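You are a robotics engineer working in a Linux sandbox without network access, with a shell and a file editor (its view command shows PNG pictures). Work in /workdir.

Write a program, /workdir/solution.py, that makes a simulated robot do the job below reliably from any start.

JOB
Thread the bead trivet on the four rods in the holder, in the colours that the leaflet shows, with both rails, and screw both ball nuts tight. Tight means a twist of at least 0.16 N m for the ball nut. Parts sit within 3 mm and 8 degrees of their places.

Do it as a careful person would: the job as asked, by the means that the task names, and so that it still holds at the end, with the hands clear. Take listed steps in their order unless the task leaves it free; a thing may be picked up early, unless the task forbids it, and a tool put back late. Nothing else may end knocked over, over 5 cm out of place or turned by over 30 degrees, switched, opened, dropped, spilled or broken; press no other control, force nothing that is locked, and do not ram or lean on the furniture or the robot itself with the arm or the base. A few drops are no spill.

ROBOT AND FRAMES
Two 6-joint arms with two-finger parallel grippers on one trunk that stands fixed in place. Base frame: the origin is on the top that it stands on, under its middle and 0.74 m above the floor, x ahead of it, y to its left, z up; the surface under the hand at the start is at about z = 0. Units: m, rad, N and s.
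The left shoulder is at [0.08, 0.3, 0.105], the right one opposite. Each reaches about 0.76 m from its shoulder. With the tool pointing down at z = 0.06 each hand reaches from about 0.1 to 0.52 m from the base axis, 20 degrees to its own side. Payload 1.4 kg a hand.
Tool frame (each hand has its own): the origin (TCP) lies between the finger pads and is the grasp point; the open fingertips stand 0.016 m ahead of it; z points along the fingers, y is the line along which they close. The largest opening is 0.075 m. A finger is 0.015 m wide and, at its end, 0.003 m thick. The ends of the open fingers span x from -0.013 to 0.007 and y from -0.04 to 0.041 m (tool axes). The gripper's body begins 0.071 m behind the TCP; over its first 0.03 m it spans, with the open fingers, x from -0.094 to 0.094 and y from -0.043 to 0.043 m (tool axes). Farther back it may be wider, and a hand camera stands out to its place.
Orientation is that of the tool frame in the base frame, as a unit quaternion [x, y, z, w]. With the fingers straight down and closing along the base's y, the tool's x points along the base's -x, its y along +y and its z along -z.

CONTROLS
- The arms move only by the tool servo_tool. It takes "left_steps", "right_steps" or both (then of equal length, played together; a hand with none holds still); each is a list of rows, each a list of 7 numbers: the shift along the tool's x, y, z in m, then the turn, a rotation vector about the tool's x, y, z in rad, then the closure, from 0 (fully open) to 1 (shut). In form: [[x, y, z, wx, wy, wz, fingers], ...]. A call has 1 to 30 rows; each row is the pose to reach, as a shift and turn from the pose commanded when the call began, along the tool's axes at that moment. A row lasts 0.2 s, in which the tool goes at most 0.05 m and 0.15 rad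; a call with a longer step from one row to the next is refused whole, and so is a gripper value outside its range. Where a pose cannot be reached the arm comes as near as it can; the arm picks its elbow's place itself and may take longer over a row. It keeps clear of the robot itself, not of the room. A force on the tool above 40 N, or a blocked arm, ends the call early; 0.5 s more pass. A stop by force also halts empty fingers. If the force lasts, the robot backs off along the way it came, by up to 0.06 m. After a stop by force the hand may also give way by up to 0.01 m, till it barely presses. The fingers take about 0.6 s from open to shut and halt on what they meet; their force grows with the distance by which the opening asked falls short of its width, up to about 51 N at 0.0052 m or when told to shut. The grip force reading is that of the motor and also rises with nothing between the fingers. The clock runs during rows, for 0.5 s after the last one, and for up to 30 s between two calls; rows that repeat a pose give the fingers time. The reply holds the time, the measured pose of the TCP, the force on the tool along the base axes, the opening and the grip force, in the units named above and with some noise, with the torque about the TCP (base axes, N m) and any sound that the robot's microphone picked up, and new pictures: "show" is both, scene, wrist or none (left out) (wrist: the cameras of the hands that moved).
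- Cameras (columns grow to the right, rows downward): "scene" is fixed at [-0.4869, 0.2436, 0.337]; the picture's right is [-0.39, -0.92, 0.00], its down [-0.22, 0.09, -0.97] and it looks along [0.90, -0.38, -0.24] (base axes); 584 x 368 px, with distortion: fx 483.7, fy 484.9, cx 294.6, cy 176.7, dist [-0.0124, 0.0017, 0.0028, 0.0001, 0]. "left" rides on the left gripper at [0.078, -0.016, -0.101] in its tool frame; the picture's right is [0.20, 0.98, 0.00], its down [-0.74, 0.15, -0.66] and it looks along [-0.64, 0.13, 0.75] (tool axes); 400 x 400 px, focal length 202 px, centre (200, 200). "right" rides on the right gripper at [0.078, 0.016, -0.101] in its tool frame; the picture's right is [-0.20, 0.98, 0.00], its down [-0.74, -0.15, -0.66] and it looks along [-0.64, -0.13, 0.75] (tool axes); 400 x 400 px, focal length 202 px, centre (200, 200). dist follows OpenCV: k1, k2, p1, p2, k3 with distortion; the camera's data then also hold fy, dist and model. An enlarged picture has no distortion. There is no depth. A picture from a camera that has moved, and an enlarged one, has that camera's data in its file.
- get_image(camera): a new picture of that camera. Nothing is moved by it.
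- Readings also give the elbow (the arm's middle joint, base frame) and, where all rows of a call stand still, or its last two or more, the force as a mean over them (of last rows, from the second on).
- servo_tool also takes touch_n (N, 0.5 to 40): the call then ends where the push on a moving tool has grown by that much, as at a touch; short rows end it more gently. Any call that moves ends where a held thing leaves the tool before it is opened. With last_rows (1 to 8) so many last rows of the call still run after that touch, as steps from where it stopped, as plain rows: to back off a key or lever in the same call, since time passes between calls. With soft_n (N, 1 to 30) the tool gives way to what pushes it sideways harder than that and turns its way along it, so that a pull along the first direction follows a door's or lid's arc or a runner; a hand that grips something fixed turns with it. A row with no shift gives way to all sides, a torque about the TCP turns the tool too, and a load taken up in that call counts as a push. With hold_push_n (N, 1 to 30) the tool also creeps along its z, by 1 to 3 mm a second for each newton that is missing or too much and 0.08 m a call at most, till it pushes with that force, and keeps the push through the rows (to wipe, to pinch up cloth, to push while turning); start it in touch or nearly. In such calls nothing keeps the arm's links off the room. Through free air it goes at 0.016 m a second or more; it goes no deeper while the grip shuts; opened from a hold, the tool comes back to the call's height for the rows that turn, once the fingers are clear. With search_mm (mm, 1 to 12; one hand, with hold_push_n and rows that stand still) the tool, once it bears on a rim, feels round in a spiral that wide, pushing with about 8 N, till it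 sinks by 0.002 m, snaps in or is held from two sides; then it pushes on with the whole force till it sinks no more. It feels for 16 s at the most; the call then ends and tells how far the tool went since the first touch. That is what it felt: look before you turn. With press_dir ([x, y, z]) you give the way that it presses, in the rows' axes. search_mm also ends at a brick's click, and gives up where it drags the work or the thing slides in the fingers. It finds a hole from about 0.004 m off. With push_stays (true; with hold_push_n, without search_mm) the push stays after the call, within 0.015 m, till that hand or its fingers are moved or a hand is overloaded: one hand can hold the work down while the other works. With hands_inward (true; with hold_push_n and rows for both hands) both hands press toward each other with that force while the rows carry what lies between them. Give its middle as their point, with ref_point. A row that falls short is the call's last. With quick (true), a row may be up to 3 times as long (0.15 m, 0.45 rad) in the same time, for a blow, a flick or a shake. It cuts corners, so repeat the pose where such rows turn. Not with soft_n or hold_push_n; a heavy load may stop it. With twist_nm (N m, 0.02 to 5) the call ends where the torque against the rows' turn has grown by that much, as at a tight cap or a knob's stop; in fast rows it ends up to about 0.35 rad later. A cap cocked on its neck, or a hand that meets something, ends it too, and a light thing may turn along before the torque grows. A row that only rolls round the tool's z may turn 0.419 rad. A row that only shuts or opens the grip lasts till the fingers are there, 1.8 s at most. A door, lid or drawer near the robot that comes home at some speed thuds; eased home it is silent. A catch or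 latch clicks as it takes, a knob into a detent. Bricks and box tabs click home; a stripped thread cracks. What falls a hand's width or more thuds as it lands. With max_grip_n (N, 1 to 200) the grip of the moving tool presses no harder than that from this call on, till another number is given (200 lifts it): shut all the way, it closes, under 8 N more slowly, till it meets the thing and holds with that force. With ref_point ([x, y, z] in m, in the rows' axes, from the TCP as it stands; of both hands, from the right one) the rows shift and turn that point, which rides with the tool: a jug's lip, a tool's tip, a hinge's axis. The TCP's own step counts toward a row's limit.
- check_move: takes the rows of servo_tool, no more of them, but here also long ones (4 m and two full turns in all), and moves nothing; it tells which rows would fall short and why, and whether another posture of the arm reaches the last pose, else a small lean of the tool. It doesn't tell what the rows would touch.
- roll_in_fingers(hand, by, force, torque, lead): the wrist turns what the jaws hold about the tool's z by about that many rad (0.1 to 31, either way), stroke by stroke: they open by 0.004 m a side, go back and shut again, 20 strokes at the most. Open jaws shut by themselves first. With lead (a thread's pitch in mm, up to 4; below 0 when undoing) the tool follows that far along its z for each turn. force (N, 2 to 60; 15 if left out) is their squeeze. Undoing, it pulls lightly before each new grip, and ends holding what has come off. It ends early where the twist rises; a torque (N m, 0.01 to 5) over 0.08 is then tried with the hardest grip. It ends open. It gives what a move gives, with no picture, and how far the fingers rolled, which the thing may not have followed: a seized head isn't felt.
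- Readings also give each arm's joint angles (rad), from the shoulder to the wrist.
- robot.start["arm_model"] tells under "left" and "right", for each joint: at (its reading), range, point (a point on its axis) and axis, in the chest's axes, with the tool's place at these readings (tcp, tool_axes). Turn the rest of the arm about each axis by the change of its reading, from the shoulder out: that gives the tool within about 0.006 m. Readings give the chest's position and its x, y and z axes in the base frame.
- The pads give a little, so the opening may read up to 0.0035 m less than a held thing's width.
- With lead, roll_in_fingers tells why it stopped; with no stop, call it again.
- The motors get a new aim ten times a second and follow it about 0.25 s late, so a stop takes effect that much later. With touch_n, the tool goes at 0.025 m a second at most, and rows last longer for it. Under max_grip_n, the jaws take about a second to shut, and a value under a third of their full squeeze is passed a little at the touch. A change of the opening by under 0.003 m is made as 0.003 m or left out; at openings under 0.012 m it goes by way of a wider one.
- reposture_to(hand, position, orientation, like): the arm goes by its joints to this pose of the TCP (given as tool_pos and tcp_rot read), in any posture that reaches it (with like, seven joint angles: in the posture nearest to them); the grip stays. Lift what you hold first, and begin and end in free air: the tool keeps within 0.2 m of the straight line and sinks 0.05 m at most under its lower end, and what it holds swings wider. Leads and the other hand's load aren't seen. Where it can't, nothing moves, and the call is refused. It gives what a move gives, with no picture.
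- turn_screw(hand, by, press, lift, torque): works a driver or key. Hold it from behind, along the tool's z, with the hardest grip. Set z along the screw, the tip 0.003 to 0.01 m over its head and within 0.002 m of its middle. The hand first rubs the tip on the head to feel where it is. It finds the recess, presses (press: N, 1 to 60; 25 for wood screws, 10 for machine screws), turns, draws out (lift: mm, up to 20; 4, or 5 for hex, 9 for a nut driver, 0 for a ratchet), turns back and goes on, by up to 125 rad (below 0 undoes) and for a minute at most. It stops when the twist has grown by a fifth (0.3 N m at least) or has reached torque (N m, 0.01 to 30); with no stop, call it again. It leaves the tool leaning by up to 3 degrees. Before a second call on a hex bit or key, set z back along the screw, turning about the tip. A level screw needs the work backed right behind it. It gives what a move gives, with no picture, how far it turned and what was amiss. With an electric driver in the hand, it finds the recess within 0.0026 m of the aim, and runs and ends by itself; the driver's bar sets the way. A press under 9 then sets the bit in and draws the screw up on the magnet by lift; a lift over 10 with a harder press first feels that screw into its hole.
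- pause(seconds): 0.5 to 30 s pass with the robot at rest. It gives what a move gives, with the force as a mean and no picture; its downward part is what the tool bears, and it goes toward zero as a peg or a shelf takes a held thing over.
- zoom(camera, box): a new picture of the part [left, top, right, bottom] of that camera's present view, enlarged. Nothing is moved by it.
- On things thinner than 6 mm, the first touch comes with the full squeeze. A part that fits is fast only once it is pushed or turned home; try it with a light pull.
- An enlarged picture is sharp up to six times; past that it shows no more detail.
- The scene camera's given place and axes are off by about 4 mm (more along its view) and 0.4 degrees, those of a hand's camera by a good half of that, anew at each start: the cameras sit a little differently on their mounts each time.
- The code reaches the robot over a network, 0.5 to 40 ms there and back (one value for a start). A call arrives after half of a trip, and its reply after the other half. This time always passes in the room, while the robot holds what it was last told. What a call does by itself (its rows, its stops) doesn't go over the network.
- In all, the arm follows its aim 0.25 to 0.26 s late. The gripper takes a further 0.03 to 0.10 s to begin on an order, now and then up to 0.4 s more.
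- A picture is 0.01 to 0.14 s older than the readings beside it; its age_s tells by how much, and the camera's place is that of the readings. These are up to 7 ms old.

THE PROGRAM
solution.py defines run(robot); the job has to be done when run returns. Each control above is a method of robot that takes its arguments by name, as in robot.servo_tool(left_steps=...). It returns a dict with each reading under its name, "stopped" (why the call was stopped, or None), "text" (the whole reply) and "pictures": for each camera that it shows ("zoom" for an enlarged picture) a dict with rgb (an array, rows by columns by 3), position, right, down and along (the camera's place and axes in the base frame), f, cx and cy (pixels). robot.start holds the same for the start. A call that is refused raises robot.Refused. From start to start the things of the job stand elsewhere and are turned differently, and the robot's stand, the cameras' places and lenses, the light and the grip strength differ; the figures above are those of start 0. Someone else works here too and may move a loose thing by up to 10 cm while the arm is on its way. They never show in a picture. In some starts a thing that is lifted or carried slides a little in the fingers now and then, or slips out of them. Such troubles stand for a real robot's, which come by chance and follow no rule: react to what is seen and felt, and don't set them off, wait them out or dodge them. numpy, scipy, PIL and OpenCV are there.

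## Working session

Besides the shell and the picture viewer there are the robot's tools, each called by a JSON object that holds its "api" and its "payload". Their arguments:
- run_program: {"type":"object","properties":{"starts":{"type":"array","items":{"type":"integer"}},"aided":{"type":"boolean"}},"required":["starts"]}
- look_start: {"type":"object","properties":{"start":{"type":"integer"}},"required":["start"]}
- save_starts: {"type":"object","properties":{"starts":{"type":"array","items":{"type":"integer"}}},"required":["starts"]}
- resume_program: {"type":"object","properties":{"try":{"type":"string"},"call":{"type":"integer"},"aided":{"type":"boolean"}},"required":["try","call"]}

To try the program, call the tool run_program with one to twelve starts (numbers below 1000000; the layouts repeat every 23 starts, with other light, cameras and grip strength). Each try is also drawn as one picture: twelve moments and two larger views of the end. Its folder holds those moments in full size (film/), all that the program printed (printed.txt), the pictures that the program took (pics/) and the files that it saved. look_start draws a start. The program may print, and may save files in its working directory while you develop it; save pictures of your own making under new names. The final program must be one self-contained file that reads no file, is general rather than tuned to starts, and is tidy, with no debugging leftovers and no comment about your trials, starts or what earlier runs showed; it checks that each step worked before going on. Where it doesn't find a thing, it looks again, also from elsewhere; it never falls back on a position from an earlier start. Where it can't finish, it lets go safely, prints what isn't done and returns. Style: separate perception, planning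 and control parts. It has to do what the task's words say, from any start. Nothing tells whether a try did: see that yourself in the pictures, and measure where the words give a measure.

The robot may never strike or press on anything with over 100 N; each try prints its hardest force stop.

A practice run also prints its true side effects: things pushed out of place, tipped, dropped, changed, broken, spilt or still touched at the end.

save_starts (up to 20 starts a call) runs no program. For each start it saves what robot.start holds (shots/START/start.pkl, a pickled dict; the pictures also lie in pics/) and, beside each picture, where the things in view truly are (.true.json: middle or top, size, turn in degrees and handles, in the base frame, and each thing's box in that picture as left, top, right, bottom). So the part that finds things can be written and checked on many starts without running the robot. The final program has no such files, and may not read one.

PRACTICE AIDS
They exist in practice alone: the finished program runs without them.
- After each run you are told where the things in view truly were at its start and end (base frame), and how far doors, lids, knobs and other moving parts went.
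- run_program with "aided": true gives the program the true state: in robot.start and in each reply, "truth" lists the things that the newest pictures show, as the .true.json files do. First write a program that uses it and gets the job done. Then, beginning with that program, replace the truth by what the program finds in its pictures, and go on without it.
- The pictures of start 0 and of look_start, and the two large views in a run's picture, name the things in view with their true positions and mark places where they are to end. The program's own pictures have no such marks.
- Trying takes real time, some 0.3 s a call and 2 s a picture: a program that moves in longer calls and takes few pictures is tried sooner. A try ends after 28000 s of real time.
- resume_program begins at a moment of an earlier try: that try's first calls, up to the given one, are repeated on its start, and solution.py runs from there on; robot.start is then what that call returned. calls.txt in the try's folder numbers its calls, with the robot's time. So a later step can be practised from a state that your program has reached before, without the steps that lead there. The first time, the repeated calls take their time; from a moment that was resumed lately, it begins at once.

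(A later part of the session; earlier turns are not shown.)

```bash
cd /workdir && cat src/44_plans.py src/50_arm.py
```

```text
# ---------------------------------------------------------------- which arm takes which part where

@dataclass
class Move:
    """One carry of a part: onto its rods if it is direct, else to a better place on the table."""
    arm: object
    part: Part
    take: Option
    direct: bool
    cost: float


@dataclass
class Stroke:
    """The clockwise arc through which an arm can turn a nut: the grip, and the first and last heading."""
    arm: object
    hold: np.ndarray
    first: float
    last: float
    cost: float

    @property
    def middle(self):
        return (self.first + self.last) / 2

    def tool(self, nut, yaw):
        return nut @ frame(about(2, yaw)) @ inverse(self.hold)

    def arc(self, nut, start, end, step):
        """Poses of the tool round a nut from one heading to another."""
        return self.tool(nut, np.linspace(start, end, int(abs(end - start) / step) + 3)[1:])

    def reached(self, nut, tool):
        """The heading at which a tool stands."""
        return self.middle + wrap(heading((inverse(nut) @ tool @ self.hold)[:3, 0]) - self.middle)


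def assembly_steps(colours):
    """Every part with its rods, in the order in which they go on."""
    beads, rail = [(colour, [k % 4]) for k, colour in enumerate(colours)], [("rail", [0, 1, 2, 3])]
    return beads[:8] + rail + beads[8:] + rail + [("nut", [0]), ("nut", [3])]


def ways_onto(spaces, scene, kind, rods):
    """For each arm and grip, the best way of bringing such a part onto the rods."""
    direct, ways = [grip for grip in grips(kind) if grip.direct], {}
    for arm, space in spaces.items():
        options = rod_options(space([]), scene.holder, kind, rods, direct)
        ways[arm] = {option.grip: option for option in sorted(options, key=lambda option: -option.cost)}
    return ways


def direct_moves(spaces, parts, onto):
    return [Move(arm, part, take, True, take.cost + onto[arm][take.grip].cost)
            for arm, space in spaces.items() for part in parts if part.upright
            for take in table_options(space([part]), part.kind, stances(part), list(onto[arm]))]


def free_spots(scene, kind, without=None):
    """Poses on the bare table in which such a part would lie well clear of everything else."""
    cells = scene.bare[(np.round(scene.bare / CELL) % 3 == 0).all(1)]
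    yaws = np.radians(np.arange(0, 180, 20)) if kind == "rail" else np.zeros(1)
    poses = level_frame(cells[:, :1], cells[:, 1:], yaws).reshape(-1, 4, 4)
    half = np.array([RAIL[0] / 2 if kind == "rail" else 0.0, 0, 0])
    spine = carry(poses, np.linspace(-half, half, 7))[..., :2]
    others = [moved(p.pose, part_spheres(p.kind))[:, :2] for p in scene.loose if p is not without]
    on_bare = cKDTree(scene.bare).query(spine)[0].max(1) < CELL
    return poses[on_bare & (cKDTree(np.vstack(others + [[[9.0, 9.0]]])).query(spine)[0].min(1) > 0.055)]


def handy_spots(spaces, scene, kind, onto, without=None):
    """Free spots from which such a part can be brought onto its rods, each with the cost of that."""
    spots, handy = free_spots(scene, kind, without), {}
    poses = turned(kind, spots)
    for arm, space in spaces.items():
        choices = sorted(onto[arm], key=lambda grip: onto[arm][grip].cost)[:3]
        for option in table_options(space([without]), kind, poses, choices):
            key, way = spot_key(kind, option.part), np.linalg.norm(option.part[:3, 3] - scene.holder[:3, 3])
            cost = option.cost + onto[arm][option.grip].cost + way
            if key not in handy or cost < handy[key][0]:
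                handy[key] = cost, option.part
    return dict(sorted(handy.items(), key=lambda item: item[1][0])[:150 if kind == "rail" else 40])


def spot_key(kind, pose):
    along = pose[:2, 0] * (kind == "rail")
    return tuple(np.round(np.r_[pose[:2, 3], np.abs(along), np.prod(along)], 3))


def put_options(space, kind, handy, choices):
    """Ways to set a held part down on handy spots, with the cost of going on from there."""
    options = table_options(space, kind, turned(kind, [pose for _, pose in handy.values()]), choices, held=True)
    for option in options:
        option.cost += handy[spot_key(kind, option.part)][0]
    return options


def relay_moves(spaces, scene, parts, onto):
    """Moves to places on the table from which a part, set upright, can then be brought onto its rods."""
    moves = []
    for part in parts:
        kind, handy = part.kind, handy_spots(spaces, scene, part.kind, onto, part)
        for arm, space in spaces.items():
            takes = {}
            for take in table_options(space([part]), kind, stances(part), grips(kind)):
                costs = resting_costs(kind, take.grip.hold if kind == "rail" else inverse(take.tool) @ part.pose)
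                grip = min(costs, key=costs.get)
                take.cost += costs[grip]
                takes[grip] = min(take, takes.get(grip, take), key=lambda option: option.cost)
            choices = sorted(takes, key=lambda grip: takes[grip].cost)[:8]
            moves += [Move(arm, part, takes[put.grip], False, takes[put.grip].cost + put.cost)
                      for put in put_options(space([part]), kind, handy, choices)]
    return moves


def ways_down(space, scene, load, handy):
    """Ways to set a held part down as upright as may be: on handy spots, else on any free one."""
    costs = resting_costs(load.kind, load.pose)
    choices = sorted(costs, key=costs.get)[:6]
    options = (put_options(space, load.kind, handy, choices)
               or table_options(space, load.kind, turned(load.kind, free_spots(scene, load.kind)), choices, True))
    for option in options:
        option.cost += costs[option.grip]
    return options


def nut_strokes(spaces, nut):
    """For each arm and some tilts of its hand, the widest arc through which it can turn a seated nut."""
    yaws, strokes = np.radians(np.arange(360, -360, -5)), []
    for (arm, space), tilt in itertools.product(spaces.items(), (15, 20, 25, 30, 35, 40)):
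        hold, room = pinched("nut", tilt), space([])
        tools = shifted(nut, 0.005 * UP) @ frame(about(2, yaws)) @ inverse(hold)
        q = room.calibration.joints(np.stack([tools, withdrawn(tools, 0.008)], 1))
        usable = room.calibration.chain.slack(q).min(1) > 0.07
        usable[usable] = room.clearance(q[usable, 0], TURNING_OPENING) > 0.001
        runs, count = ndimage.label(usable)
        if count:
            arc = yaws[runs == 1 + np.bincount(runs)[1:].argmax()]
            spare = max(len(arc) - 27, 0) // 2
            first, last = arc[spare], arc[-1 - spare]
            if first - last > 0.6:
                strokes.append(Stroke(arm, hold, first, last, 8 / (first - last) + abs(tilt - 20) / 30))
    return strokes


# ======================================================================================
# Control
# ======================================================================================

class Setback(Exception):
    """A step did not work out."""


class Missing(Setback):
    """A part is not where it was thought to be."""


class Twisted(Setback):
    """A turn of the hand has met the torque that was to end it."""


@dataclass(eq=False)
class Load(Part):
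    """A held part, in the tool's frame, and how often this hold may yet be tried on the rods."""
    chances: int = 0


SHOULDER = np.eye(6)[1]


def as_rows(steps):
    """Relative poses as shifts and rotation vectors."""
    return np.c_[steps[:, :3, 3], rotvec(steps[:, :3, :3])]


class Arm:
    """Moves one arm by its joints, making up for their friction, and takes its pictures."""

    FRICTION = np.array([[0.005, 0.019, 0.012, 0.012, 0.010, 0.009], [0.005, 0.019, 0.019, 0.012, 0.010, 0.009]])

    def __init__(self, robot, side):
        self.robot, self.side = robot, side
        self.chain = Chain(robot.start["arm_model"][side], np.array(robot.start["chest position"]))
        self.read(robot.start)
        picture = robot.start["pictures"][side]
        self.calibration = Calibration(self.chain, inverse(self.chain.forward(self.joints)) @ camera_pose(picture))
        self.focal, self.centre = picture["f"], np.array([picture["cx"], picture["cy"]])
        self.size = np.array(picture["rgb"].shape[1::-1])
        self.friction, self.settling = self.FRICTION.copy(), self.FRICTION[0] * 1.2
        self.closure, self.command, self.load = 0.0, self.joints, None
        self.rest()

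    @property
    def tool(self):
        return self.calibration.tool(self.joints)

    @property
    def holds(self):
        """Whether the fingers are as far apart as their load is wide."""
        return self.load is not None and abs(self.opening - width_of(self.load.kind) + 0.001) < 0.004

    def call(self, control, **arguments):
        try:
            return getattr(self.robot, control)(**arguments)
        except self.robot.Refused as refusal:
            raise Setback(f"the {self.side} arm refused a call: {refusal}") from refusal

    def read(self, reply):
        value = {name[len(self.side) + 1:]: v for name, v in reply.items() if name.startswith(self.side + "_")}
        self.joints = self.chain.fuse(np.array(value["joint angles"])[Chain.JOINTS],
                                      frame(Rotation.from_quat(value["tcp_rot"]).as_matrix(), value["tool_pos"]))
        self.opening, self.squeeze = value["width"], value["grip_force"]
        self.force = np.array(value["force"])

    def within_limits(self, q):
        return np.clip(q, self.chain.limits[:, 0] + 0.01, self.chain.limits[:, 1] - 0.01)

    def reposture(self, command):
        """Sends one joint command; returns whether it was taken, which it is not close to the robot's body."""
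        pose = self.chain.forward(command)
        with suppress(Setback):
            self.read(self.call("reposture_to", hand=self.side, position=pose[:3, 3].tolist(),
                                orientation=Rotation.from_matrix(pose[:3, :3]).as_quat().tolist(),
                                like=np.insert(command, 2, 0.0).tolist()))
            self.command = command
        return self.command is command

    def step_to(self, command):
        """Commands a posture close by, which the joints then take with the least tremor."""
        if not self.reposture(self.within_limits(command)):
            self.play([command] * 2)

    def rest(self):
        """Makes the present posture the commanded one, so that no joint creeps on."""
        self.command = self.joints
        self.reposture(self.within_limits(self.joints))

    def rows_between(self, start, goal):
        """Postures that lead from one to another in steps no longer than a row may be."""
        for count in itertools.count(1):
            postures = np.linspace(start, goal, count + 1)
            poses = self.chain.forward(postures)
            steps = as_rows(inverse(poses[:-1]) @ poses[1:]).reshape(count, 2, 3)
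            if not (np.linalg.norm(steps, axis=2) > [0.044, 0.135]).any():
                return postures[1:]

    def play(self, commands, **options):
        """Sends joint commands as rows of 0.2 s each."""
        commands = self.within_limits(commands)
        rows = np.vstack([self.rows_between(*pair) for pair in zip([self.command, *commands], commands)])
        for first in range(0, len(rows), 30):
            part = rows[first:first + 30]
            steps = as_rows(inverse(self.chain.forward(self.command)) @ self.chain.forward(part))
            steps = np.c_[steps, np.full(len(part), self.closure)]
            reply = self.call("servo_tool", **{self.side + "_steps": steps.tolist()}, **options)
            self.command = part[-1]
            self.read(reply)
            halt = reply["stopped"] or ("out of reach" in reply["text"] and "it fell short of a pose")
            if halt:
                self.rest()
                raise (Twisted if "torque grew" in halt else Setback)(f"the {self.side} arm was stopped: {halt}")

    def lead(self, change, least):
        """How far a command has to run ahead of each joint to move it that way."""
        return np.where(change > least, self.friction[0], np.where(change < -least, -self.friction[1], 0.0))

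    def learn(self, change, rate=0.5):
        """Takes the friction of joints that have just slid from how far they trail their command."""
        for way, sign in enumerate((1, -1)):
            trail = np.clip(sign * (self.command - self.joints), -0.003, 2.2 * self.FRICTION[way])
            self.friction[way] += (sign * change > 0.012) * rate * (trail - self.friction[way])

    def follow(self, postures, pace=0.035):
        """Goes straight from posture to posture, at most `pace` metres a row, easing into each."""
        commands, last = [], self.joints
        for goal in postures:
            step, change = gap_between(self.chain.forward(last), self.chain.forward(goal)), goal - last
            length = max(np.linalg.norm(step[:3]), 0.3 * np.linalg.norm(step[3:]),
                         0.25 * np.abs(change * JOINT_WEIGHTS).max())
            count = int(length / pace) + 1
            shares = np.arange(1, count + 1) / count
            if length > 0.06:
                shares = np.r_[0.3 / count, shares[:-1], 1 - 0.3 / count, 1.0]
            commands += list(last + shares[:, None] * change + self.lead(change, 0.004))
            last = goal
        self.play(commands + commands[-1:] * 2)
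        self.learn(change, 0.3)

    def glide(self, goal, pace=0.012, **options):
        """Moves the tool along a straight line."""
        start, gap = self.tool, gap_between(self.tool, goal)
        count = int(max(np.linalg.norm(gap[:3]), 0.15 * np.linalg.norm(gap[3:])) / pace) + 1
        shares = np.arange(1, count + 1)[:, None] / count
        poses = frame(rot(shares * gap[3:]) @ start[:3, :3], start[:3, 3] + shares * gap[:3])
        self.sweep(poses, 0.003 / count, **options)

    def sweep(self, poses, least=0.004, **options):
        """Takes the tool through these poses, one a row; joints that move less than `least` get no lead."""
        postures = self.calibration.joints(poses)
        postures = postures[self.chain.slack(postures) > -0.05]
        if not len(postures):
            raise Setback(f"the {self.side} arm cannot reach that far")
        commands = postures + self.lead(np.diff(np.vstack([self.joints, postures]), axis=0), least)
        self.play(list(commands) + [commands[-1]] * 2, **options)

    def come_to(self, goal, rate=0.6):
        """Comes down to a posture from the same side of every joint, so that play and friction repeat."""
        back = goal - [0.012, 0.016, 0.016, 0.02, 0.016, 0.016] - self.friction[1]
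        if np.abs(goal - self.joints).max() > 0.06:
            self.play([back] * 2)
        else:
            self.step_to(back)
        self.step_to(goal + self.settling)
        self.play([self.command, self.command, goal])
        self.settling = np.clip(self.settling + rate * (goal - self.joints), -0.02, 0.05)

    def posture_for(self, tools):
        """The posture for a pose of the tool, or for the first of several that is in reach."""
        postures = self.calibration.joints(np.reshape(tools, (-1, 4, 4)))
        postures = postures[self.chain.slack(postures) > 0.02]
        if not len(postures):
            raise Setback(f"the {self.side} arm cannot reach that pose")
        return postures[0]

    def swung(self, q, point, height):
        """The posture in which the shoulder alone has brought a point of the tool to a height."""
        for _ in range(2):
            rise = height - carry(self.calibration.tool(q), point)[2]
            q = q + SHOULDER * rise / self.chain.jacobian(q, point)[2, 1]
        return q

    def miss(self, goal, point):
        """By how much a point of the tool would miss its place in the goal if the shoulder swung it there."""
        there = self.swung(self.joints, point, carry(goal, point)[2])
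        return gap_between(self.calibration.tool(there), goal, point)

    def aim(self, goal, point, gap, accept, tries=6):
        """Hovers so that a swing of the shoulder would bring the tool to the goal."""
        hover = self.swung(self.posture_for(goal), point, carry(goal, point)[2] + gap)
        for attempt in range(tries):
            self.come_to(hover, max(0.7 / (1 + attempt), 0.3))
            if accept(self.miss(goal, point)):
                break

    def dip(self, point, height, pace=0.003):
        """Lowers or lifts a point of the tool with the shoulder alone: the other joints stay stuck."""
        start = self.joints
        change = self.swung(start, point, height) - start
        count = int(abs(height - carry(self.tool, point)[2]) / pace) + 1
        commands = start + np.arange(1, count + 1)[:, None] / count * change + self.lead(change, 0.001)
        self.play(list(commands) + [commands[-1]] * 2)

    def sink(self, point, height, tolerance):
        """Dips until the point is down, or something bears it."""
        if carry(self.tool, point)[2] > height + tolerance:
            self.dip(point, height)
        for _ in range(2):
            if carry(self.tool, point)[2] < height + tolerance or self.force[2] > 3.0:
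                break
            more = self.swung(self.joints, point, height) - self.joints
            self.play(self.command + np.array([0.3, 0.6, 0.9, 0.9, 0.9])[:, None] * more)

    def open_to(self, opening, at_once=True):
        self.closure = float(np.clip(1 - opening / FULL_OPENING, 0, 1))
        for _ in range(3 * at_once):
            self.play([self.joints] * 2)
            if self.opening > opening - 0.003:
                break

    def shut(self, force):
        self.closure = 1.0
        for _ in range(4):
            self.play([self.joints] * 4, max_grip_n=force)
            if self.squeeze > 0.7 * force or self.opening < 0.005:
                break

    def look(self):
        return View(self.call("get_image", camera=self.side)["pictures"][self.side], self.calibration, self.opening)

    def zoom(self, middle, half):
        """An enlarged picture round a pixel of the plain one."""
        half = int(np.clip(half, self.size.min() / 12, self.size.min() / 2))
        middle = np.clip(middle, half, self.size - half).round().astype(int)
        reply = self.call("zoom", camera=self.side, box=np.r_[middle - half, middle + half].tolist())
        return View(reply["pictures"]["zoom"], self.calibration, self.opening)

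    def zoom_on(self, points, margin):
        """An enlarged picture that shows these points of the base frame, with a margin round them."""
        local = carry(inverse(self.calibration.camera(self.joints)), np.reshape(points, (-1, 3)))
        depth = np.maximum(local[:, 2:], 0.02)
        pixels, margins = local[:, :2] / depth * self.focal + self.centre, margin / depth * self.focal
        low, high = np.clip([(pixels - margins).min(0), (pixels + margins).max(0)], 0, self.size)
        return self.zoom((low + high) / 2, (high - low).max() / 2)

    def close_up(self, kind, pose):
        points = carry(pose, box_corners(RAIL) if kind == "rail" else [middle_of(kind)])
        return self.zoom_on(points, 0.008 if kind == "rail" else 0.027)
```

```bash
cd /workdir && cat src/60_cell.py src/62_skills.py
```

```text
# ---------------------------------------------------------------- getting about and looking round

SURVEY = np.array([(0.17, 10, -25, 0.16, 3), (0.17, 25, 25, 0.16, 3), (0.17, 40, 75, 0.16, 3),
                   (0.2, 65, 65, 0.25, 25), (0.2, 25, 25, 0.25, 25), (0.2, -15, -15, 0.25, 25)])
PARKED = (0.17, 0, 0, 0.19, 15)
STOCK = {"rail": 2, "nut": 2, **dict.fromkeys(COLOURS, 4)}


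def lookout(arm, radius, bearing, facing, height, tilt):
    """A posture by the tool's place from the arm's foot; bearing and facing are degrees toward the middle."""
    bearing, facing = np.radians([bearing, facing]) * -np.sign(arm.chain.foot[1])
    place = arm.chain.foot + [radius * np.cos(bearing), radius * np.sin(bearing), height]
    return arm.chain.solve(frame(hand_axes(facing, np.radians(tilt)), place))


class Workcell:
    """Both arms and what is known of the things round them.

    Its unrest grows with each setback, and makes it look from other places and choose other ways."""

    def __init__(self, robot):
        self.arms = [Arm(robot, side) for side in ("left", "right")]
        self.scene, self.sighted = None, {}
        self.unrest, self.random = 0, np.random.default_rng(0)

    def choose(self, options, what):
        if not options:
            raise Setback(f"no way was found to {what}")
        return min(options, key=lambda option: option.cost + 1.5 * self.unrest * self.random.random())

    def other(self, arm):
        return self.arms[1 - self.arms.index(arm)]

    def space(self, arm, without=()):
        other = self.other(arm)
        return Space(self.scene, arm.calibration, other.calibration, lookout(other, *PARKED), without)

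    @property
    def spaces(self):
        return {arm: partial(self.space, arm) for arm in self.arms}

    def park(self, arm):
        if np.abs(arm.joints - lookout(arm, *PARKED)).max() > 0.1:
            self.route(arm, lookout(arm, *PARKED))

    def travel(self, arm, goal):
        self.park(self.other(arm))
        self.route(arm, goal)

    def route(self, arm, goal):
        opening = max(arm.opening, FULL_OPENING * (1 - arm.closure))
        load = arm.load and moved(arm.load.pose, part_spheres(arm.load.kind))
        way = find_route(self.space(arm), arm.joints, goal, opening, load)
        if way is None:
            raise Setback(f"no clear way was found for the {arm.side} arm")
        arm.follow(way)

    def lookouts(self):
        scatter = self.random.uniform([0, -5, -10, 0, -2], [0, 3, 10, 0.02, 2], SURVEY.shape)
        return SURVEY + min(self.unrest, 2) * scatter

    def survey(self):
        """Calibrates the arms and finds everything on the table; returns the colours that the leaflet shows."""
        views = []
        for arm in self.arms:
            arm.follow([lookout(arm, *PARKED)])
        for arm in self.arms:
            plain = []
            for spot in self.lookouts():
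                arm.follow([lookout(arm, *spot)])
                plain.append(arm.look())
                if spot[-1] > 15:
                    views += [arm.zoom([x, 110], 100) for x in (100, 300)]
            arm.follow([lookout(arm, *PARKED)])
            arm.calibration.mount = find_mount(plain)
            views += plain
        balls = [ball for view in views for ball in find_balls(view)]
        misfit = calibrate([arm.calibration for arm in self.arms], balls)
        note("misfit", misfit)
        if misfit > 0.008:
            raise Setback("the beads do not show well enough to calibrate the arms")
        for view in views:
            view.pose = view.calibration.camera(view.joints)
        holders, leaflets = find_standing(HOLDER_PATTERN, views), find_standing(LEAFLET_PATTERN, views)
        if not holders or not leaflets:
            raise Setback("the holder or the leaflet does not show")
        self.scene = Scene(holders[0][1], leaflets[0][1], [])
        readings = [read_drawing(view, self.scene.leaflet) for view in views]
        self.take_stock(views, balls)
        return bead_colours(readings) or self.study_leaflet(readings)

    def study_leaflet(self, readings):
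        for arm, spot in itertools.product(self.arms, self.lookouts()[3:]):
            self.travel(arm, lookout(arm, *spot))
            view = arm.zoom_on(carry(self.scene.leaflet, on_sheet(*DRAWING)), 0.08)
            readings.append(read_drawing(view, self.scene.leaflet))
            if bead_colours(readings):
                return bead_colours(readings)
        raise Setback("the leaflet cannot be read")

    def search(self):
        """Looks the whole table over again."""
        views = []
        for arm, spot in itertools.product(self.arms, self.lookouts()):
            with suppress(Setback):
                self.travel(arm, lookout(arm, *spot))
                views.append(arm.look())
                if spot[-1] > 15:
                    views += [arm.zoom([x, 110], 100) for x in (100, 300)]
        self.take_stock(views, [ball for view in views for ball in find_balls(view)])

    def take_stock(self, views, balls):
        scene = self.scene
        scene.bare = bare_table(views)
        for view in views:
            view.hide(carry(scene.leaflet, leaflet_corners()))
        groups = group([ball for ball in balls if lies_loose(ball, scene)], 0.03)
        groups.sort(key=lambda sightings: -sum(ball.support / ball.distance ** 2 for ball in sightings))
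        found = [Part(g[0].kind, frame(None, g[0].place - middle_of(g[0].kind))) for g in groups]
        for view in views:
            view.hide(carry(scene.holder, box_corners([SOCKET[0], SOCKET[1], scene.tops().max()])))
        found += [Part("rail", pose) for _, pose in find_standing(RAIL_PATTERN, views)]
        scene.loose = [part for kind in STOCK for part in [p for p in found if p.kind == kind][:self.unused(kind)]]
        note("stock", [(p.kind, *(p.place[:2] * 1e3).round().astype(int).tolist()) for p in scene.loose])

    def unused(self, kind):
        return STOCK[kind] - sum(threaded == kind for threaded, _ in self.scene.threaded)

    def locate(self, arm, part):
        """Finds a part again from close by, and every ball round it."""
        scene, view = self.scene, arm.look()
        view.hide(carry(scene.leaflet, leaflet_corners()))
        seen, balls = [], find_balls(view)
        faint = part.kind != "rail" and expected_ball(view, part)
        if faint and all(angle_between(faint.ray, ball.ray) > faint.angle for ball in balls):
            balls.append(faint)
        for ball in balls:
            if ball.distance < 0.35 and lies_loose(ball, scene):
                same = [p for p in scene.loose if p.kind == ball.kind and p not in seen
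                        and np.linalg.norm(p.middle - ball.place) < 0.025]
                if not same:
                    note("new", ball.kind, ball.place)
                    same = [Part(ball.kind, frame())]
                    scene.loose += same
                seen.append(min(same, key=lambda p: np.linalg.norm(p.middle - ball.place)))
                seen[-1].pose = shifted(seen[-1].pose, ball.place - seen[-1].middle)
        pose = refind_rail(view, part.pose) if part.kind == "rail" else part.pose if part in seen else None
        if pose is None:
            scene.loose.remove(part)
            raise Missing(f"the {part.kind} part is not where it was")
        part.pose = pose

    def measure(self, arm, part, shift):
        """Refines the pose of a part, given in the base frame, from a close-up; returns that view."""
        view = arm.close_up(part.kind, part.pose)
        pose = measure_part(view, part.kind, [part.pose], shift)
        if pose is None:
            raise Setback(f"the {part.kind} part does not show where it should be")
        part.pose = pose
        return view

    def measure_load(self, arm, hanging=True):
        """Finds how the held part lies in the fingers; a ball that may have rolled there is unfit for the rods."""
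        load = arm.load
        if not arm.holds:
            raise Setback(f"the {arm.side} hand has lost its part")
        view = arm.close_up(load.kind, arm.tool @ load.pose)
        tool = view.pose @ inverse(arm.calibration.mount)
        guesses = [tool @ shifted(load.pose, [0, 0, slide]) for slide in (0.0, 0.008)]
        pose = measure_part(view, load.kind, guesses, 0.003, 0.03)
        if pose is None:
            raise Setback(f"the {load.kind} part does not show between the fingers")
        leniency = 1 + 0.15 * self.unrest
        if hanging and load.kind in COLOURS:
            axis = hole_axis(view, load.kind, pose)
            note("  axis %.1f" % np.degrees(angle_between(axis, pose[:3, 2])), axis @ pose[:3, :3] * 57.3)
            if angle_between(axis, pose[:3, 2]) > 0.15 * leniency:
                pose, load.chances = tipped(load.kind, pose, axis), -1
        if hanging and load.kind == "nut" and np.linalg.norm(pose[:3, 3] - carry(tool, load.place)) > 0.003 * leniency:
            load.chances = -1
        load.pose = inverse(tool) @ pose
        return view

    def recall_holder(self, arm):
        """Goes by the holder's pose as this arm last saw it, since each arm errs in its own way."""
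        self.scene.holder = self.sighted.get(arm.side, self.scene.holder)

    def sight_holder(self, arm, doubt, hanging=True):
        """Measures the held part and the holder against each other."""
        views = [self.measure_load(arm, hanging)] if arm.load else []
        views.append(arm.zoom_on(carry(self.scene.holder, np.vstack([box_corners(PLATE), ROD_TIPS])), 0.01))
        for view in views if arm.load else []:
            view.hide(outline(arm.load.kind, arm.tool @ arm.load.pose, view))
        fit = fit_holder(views, self.scene, doubt)
        if fit.support < 0.6:
            fit = fit_holder(views, self.scene, 2.5 * doubt)
        note("  holder sup %.2f n %d" % (fit.support, fit.count), "moved", gap_between(self.scene.holder, fit.pose, ROD_TIPS.mean(0)) * 1e3)
        if fit.support < 0.6:
            raise Setback("the holder does not show where it should be")
        self.scene.holder = self.sighted[arm.side] = fit.pose
        return views[-1]


# ---------------------------------------------------------------- taking and setting down

GRIP_FORCE = 25


def sight_part(cell, arm, part):
    """Makes sure from above that a part lies where and as it was thought to."""
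    expected = part.pose
    cell.locate(arm, part)
    gap = gap_between(expected, part.pose)
    if np.linalg.norm(gap[:3]) > 0.018 or np.linalg.norm(gap[3:]) > 0.15:
        raise Setback(f"the {part.kind} part has moved")
    view = cell.measure(arm, part, 0.005)
    if part.kind in COLOURS or part.kind in cell.scene.dropped - {"rail"}:
        axis = hole_axis(view, part.kind, part.pose)
        note("  stands %.0f" % np.degrees(angle_between(axis, part.pose[:3, 2])))
        if angle_between(axis, part.pose[:3, 2]) > SLANT:
            part.pose = tipped(part.kind, part.pose, UP if angle_between(axis, UP) < SLANT else axis)
            raise Setback(f"the {part.kind} part lies another way up")


def pick(cell, move):
    arm, part, grip = move.arm, move.part, move.take.grip
    to_tool, pinch = inverse(part.pose) @ move.take.tool, carry(grip.approach, middle_of(part.kind))
    arm.open_to(grip.opening(part.kind), at_once=False)
    cell.travel(arm, arm.posture_for(withdrawn(move.take.tool, STANDOFF)))
    sight_part(cell, arm, part)
    for _ in range(3):
        arm.aim(part.pose @ to_tool, pinch, 0.02, lambda miss: np.linalg.norm(miss[:3]) < 0.0012, tries=3)
        cell.measure(arm, part, 0.003)
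        note("  at", arm.miss(part.pose @ to_tool, pinch) * 1e3, "elbow %.2f" % arm.joints[2])
        if np.linalg.norm(arm.miss(part.pose @ to_tool, pinch)[:3]) < 0.0018:
            break
    goal = part.pose @ to_tool
    arm.sink(pinch, carry(goal, pinch)[2], 0.001)
    note("  down", gap_between(arm.tool, goal, pinch) * 1e3, arm.force)
    if part.kind == "rail" and not grip.direct:
        # Leaning jaws meet the table early when they are wide; half shut, they go deeper.
        arm.open_to(release_opening("rail"))
        arm.sink(pinch, carry(goal, pinch)[2], 0.001)
        note("  deeper", gap_between(arm.tool, goal, pinch) * 1e3, arm.force, arm.opening * 1e3)
    hold = grip.hold if part.kind == "rail" else inverse(arm.tool) @ part.pose
    hold = shifted(hold, carry(hold, middle_of(part.kind)) * [0, -1, 0])
    arm.load = Load(part.kind, hold, chances=3 * move.direct)
    cell.scene.loose.remove(part)
    arm.shut(GRIP_FORCE)
    if not arm.holds:
        raise Setback(f"the {arm.side} hand has missed its part")
    arm.glide(withdrawn(goal, STANDOFF))
    cell.measure_load(arm)
    note("  held", gap_between(grip.hold, arm.load.pose, middle_of(part.kind))[:3] * 1e3, arm.opening)


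def set_down(cell, arm, put):
    kind, middle = arm.load.kind, middle_of(arm.load.kind)
    cell.travel(arm, arm.posture_for(withdrawn(put.tool, STANDOFF)))
    with suppress(Setback):
        cell.measure_load(arm)
    if not arm.holds:
        raise Setback(f"the {arm.side} hand has lost its part")
    goal = shifted(put.tool, carry(put.part, middle) - carry(put.tool, arm.load.middle))
    arm.glide(shifted(goal, 0.008 * UP))
    arm.sink(arm.load.middle, carry(put.part, middle)[2] - 0.003, 0.001)
    note("  set", gap_between(arm.tool, goal, arm.load.middle) * 1e3, arm.force)
    cell.scene.loose.append(Part(kind, put.part))
    arm.load = None
    arm.open_to(put.grip.opening(kind))
    arm.glide(withdrawn(arm.tool, STANDOFF))


def let_go(arm):
    """Lowers the held part where it is until something bears it, and leaves it there."""
    load, arm.load = arm.load, None
    with suppress(Setback):
        arm.glide(shifted(arm.tool, (middle_of(load.kind) - carry(arm.tool, load.middle)) * UP), touch_n=5)
    arm.open_to(TURNING_OPENING)
    arm.glide(withdrawn(arm.tool, STANDOFF))


def back_off(cell, arm):
    """Lets go of what is not the arm's load, and leaves any narrow place the way it was entered."""
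    if arm.load:
        arm.shut(GRIP_FORCE)
    if not arm.holds and arm.closure == 1.0:
        arm.open_to(TURNING_OPENING)
    spheres = moved(arm.load.pose, part_spheres(arm.load.kind)) if arm.holds else None
    if cell.space(arm).clearance(arm.joints, arm.opening, spheres)[0] < 0.012:
        if arm.holds:
            arm.dip(np.zeros(3), arm.tool[2, 3] + 0.025)
        else:
            arm.glide(withdrawn(arm.tool, 0.03))


# ---------------------------------------------------------------- threading

def off_rods(cell, arm, rods):
    """Where the held part's underside is from the tips of its rods, in the holder's axes."""
    return carry(inverse(cell.scene.holder) @ arm.tool, arm.load.place) - mouth_of(rods)


def line_up(cell, arm, rods, entry):
    """Hovers with the held part so that a swing of the shoulder will set it on its rods."""
    load, scene = arm.load, cell.scene
    reach = ROD_TIPS[-1, 0] if load.kind == "rail" else 0.0
    gap = 0.007 + 0.4 * (ROD_TIPS[:, 2].max() - mouth_of(rods)[2])
    allowed = 0.0013 if load.kind in COLOURS else 0.0008

    def goal():
        return scene.holder @ entry @ inverse(load.pose)

    def size(miss):
        return max(np.linalg.norm(miss[:3]) + reach * abs(miss[5]), 0.03 * np.linalg.norm(miss[3:5]))

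    def sight(doubt):
        cell.sight_holder(arm, doubt)
        if load.chances < 0:
            raise Setback(f"the {load.kind} part has rolled in the fingers")

    aside = np.array([0.022, -0.032, 0.0] if load.kind == "rail" else [0.0]) * np.sign(arm.calibration.mount[1, 3])
    above = shifted(goal(), (HOVER + 0.008) * UP) @ frame(None, np.outer(aside, [0, 1, 0]))
    above = arm.posture_for(above)
    cell.travel(arm, above)
    arm.come_to(arm.posture_for(shifted(arm.calibration.tool(above), -0.008 * UP)), 0.7)
    sight(0.005)
    for _ in range(4):
        arm.aim(goal(), load.place, gap, lambda miss: size(miss) < 0.6 * allowed)
        note("  aimed", arm.miss(goal(), load.place) * 1e3)
        sight(0.001)
        note("  miss", arm.miss(goal(), load.place) * 1e3)
        if size(arm.miss(goal(), load.place)) < allowed:
            return
    if size(arm.miss(goal(), load.place)) > 2 * allowed:
        raise Setback(f"the {load.kind} part does not come to rest over its rod")


def slip_on(cell, arm, rods):
    """Lowers the held part onto its rods; a nut is pressed onto the thread and started on it."""
    load, scene = arm.load, cell.scene
    tips = carry(scene.holder, mouth_of(rods))[2]
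    with suppress(Setback):
        if load.kind == "nut":
            arm.dip(load.place, tips - 0.011)
        else:
            arm.sink(load.place, tips - sinking(load.kind), 0.003)
        cell.sight_holder(arm, 0.002, hanging=False)
    offset = off_rods(cell, arm, rods)
    note("  sunk", offset * 1e3, arm.force)
    # A nut hardly sinks, and one that has caught would lift the whole trivet: only a plain miss is taken back.
    sunk = -offset[2] < 0.009 if load.kind == "nut" else -offset[2] > 0.0045
    if np.hypot(*offset[:2]) > 0.005 or not sunk:
        raise Setback(f"the {load.kind} part has not gone onto its rod")
    if load.kind == "nut":
        axis = frame(scene.holder[:3, :3], carry(arm.tool, load.place))
        with suppress(Setback):
            arm.sweep(spun(shifted(arm.tool, -0.004 * UP), axis, -np.linspace(0, FIRST_TURN, 13)[1:]))


def thread(cell, arm, rods, entry):
    """Puts the held part on its rods, and looks whether it is there when it has left the fingers."""
    kind, scene = arm.load.kind, cell.scene
    try:
        line_up(cell, arm, rods, entry)
        slip_on(cell, arm, rods)
    except Setback:
        arm.shut(GRIP_FORCE)
        if arm.holds or np.hypot(*off_rods(cell, arm, rods)[:2]) > 0.01:
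            raise
    there, arm.load = arm.holds, None
    scene.threaded.append((kind, rods))
    with suppress(Setback):
        arm.open_to(release_opening(kind))
        arm.glide(withdrawn(arm.tool, 0.03))
        seen = shows_threaded(cell.sight_holder(arm, 0.002), scene)
        there = there if seen is None else seen
    if not there:
        scene.threaded.pop()
        scene.dropped.add(kind)
        raise Missing(f"the {kind} part is not on its rod")


# ---------------------------------------------------------------- screwing a nut down

# A stroke is given by its grip (N), the torque that ends it (N m) and its turn in a row (rad).
RUNNING = (28, 0.11, 0.125)
TIGHTENING = [(45, 0.25, 0.04)] * 2 + [(60, 0.23, 0.04)] * 2 + [(60, 0.2, 0.04)] * 4
NUT_TRAVEL = 0.0065


def turn_nut(stroke, nut, grip, twist, step, press=0.0005):
    """One stroke, and the way back with open fingers; returns after what turn the torque ended it, or inf."""
    arm = stroke.arm
    arm.shut(grip)
    if abs(arm.opening - width_of("nut") + 0.001) > 0.005:
        raise Setback("the fingers have missed the nut")
    start, bound = stroke.reached(nut.pose, arm.tool), False
    try:
        arm.sweep(stroke.arc(shifted(nut.pose, -press * UP), start, stroke.last, step), twist_nm=twist)
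    except Twisted:
        bound = True
    end = stroke.reached(nut.pose, arm.tool)
    note("  stroke %.0f" % np.degrees(start - end), bound, "w %.1f g %.0f" % (arm.opening * 1e3, arm.squeeze), (inverse(nut.pose) @ arm.tool @ stroke.hold)[:3, 3] * 1e3, arm.force)
    nut.pose = shifted(nut.pose, -(start - end) / (2 * np.pi) * THREAD_LEAD * UP)
    arm.open_to(TURNING_OPENING)
    arm.sweep(stroke.arc(nut.pose, end, stroke.first, 0.125))
    return start - end if bound else np.inf


def close_in(cell, stroke, seat):
    """Brings the open fingers round the nut, at the start of the stroke; returns the nut."""
    arm, scene = stroke.arm, cell.scene
    cell.recall_holder(arm)
    arm.open_to(TURNING_OPENING, at_once=False)
    above = withdrawn(stroke.tool(scene.holder @ seat, stroke.middle), np.array([STANDOFF, 0.035, 0.025]))
    cell.travel(arm, arm.posture_for(above))
    with suppress(Setback):
        cell.sight_holder(arm, 0.005)
    nut = Part("nut", scene.holder @ shifted(seat, NUT_TRAVEL / 2 * UP))
    cell.measure(arm, nut, 0.003)
    arm.glide(withdrawn(stroke.tool(nut.pose, stroke.middle), 0.015))
    cell.measure(arm, nut, 0.002)
    arm.glide(stroke.tool(nut.pose, stroke.middle), pace=0.005)
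    arm.sweep(stroke.arc(nut.pose, stroke.middle, stroke.first, 0.125))
    return nut


def screw_down(cell):
    """Runs the last threaded nut down its rod, then turns it firmly until it stands a tight twist at once."""
    scene, seat = cell.scene, cell.scene.stack()[-1].pose
    stroke = cell.choose(nut_strokes(cell.spaces, scene.holder @ seat), "turn the nut")
    note("== screw", stroke.arm.side, np.degrees([stroke.first, stroke.last]))
    nut = close_in(cell, stroke, seat)
    most = (NUT_TRAVEL / THREAD_LEAD + 1) * 2 * np.pi / (stroke.first - stroke.last)
    for count in range(int(most) + 1):
        if count % 3 == 0:
            with suppress(Setback):
                cell.measure(stroke.arm, nut, 0.002)
        if turn_nut(stroke, nut, *RUNNING, press=0.003 if count < 3 else 0.0005) < np.inf:
            break
    stops = 0
    for firmly in TIGHTENING:
        with suppress(Setback):
            cell.measure(stroke.arm, nut, 0.002)
        turn = turn_nut(stroke, nut, *firmly)
        stops = stops + 1 if turn < np.inf else 0
        if stops >= 2 and turn < 0.35:
            break
    stroke.arm.sweep(stroke.arc(nut.pose, stroke.first, stroke.middle, 0.125))
    stroke.arm.glide(withdrawn(stroke.arm.tool, 0.03))
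    cell.sight_holder(stroke.arm, 0.003)
    cell.measure(stroke.arm, nut, 0.002)
    gap = carry(inverse(scene.holder @ seat), nut.place)[2]
    note("  nut gap %.1f strokes %d stops %d" % (gap * 1e3, count, stops))
    if stops < 2 or (gap > 0.002 and count < 0.6 * most):
        raise Setback("the nut is not down and tight")
```

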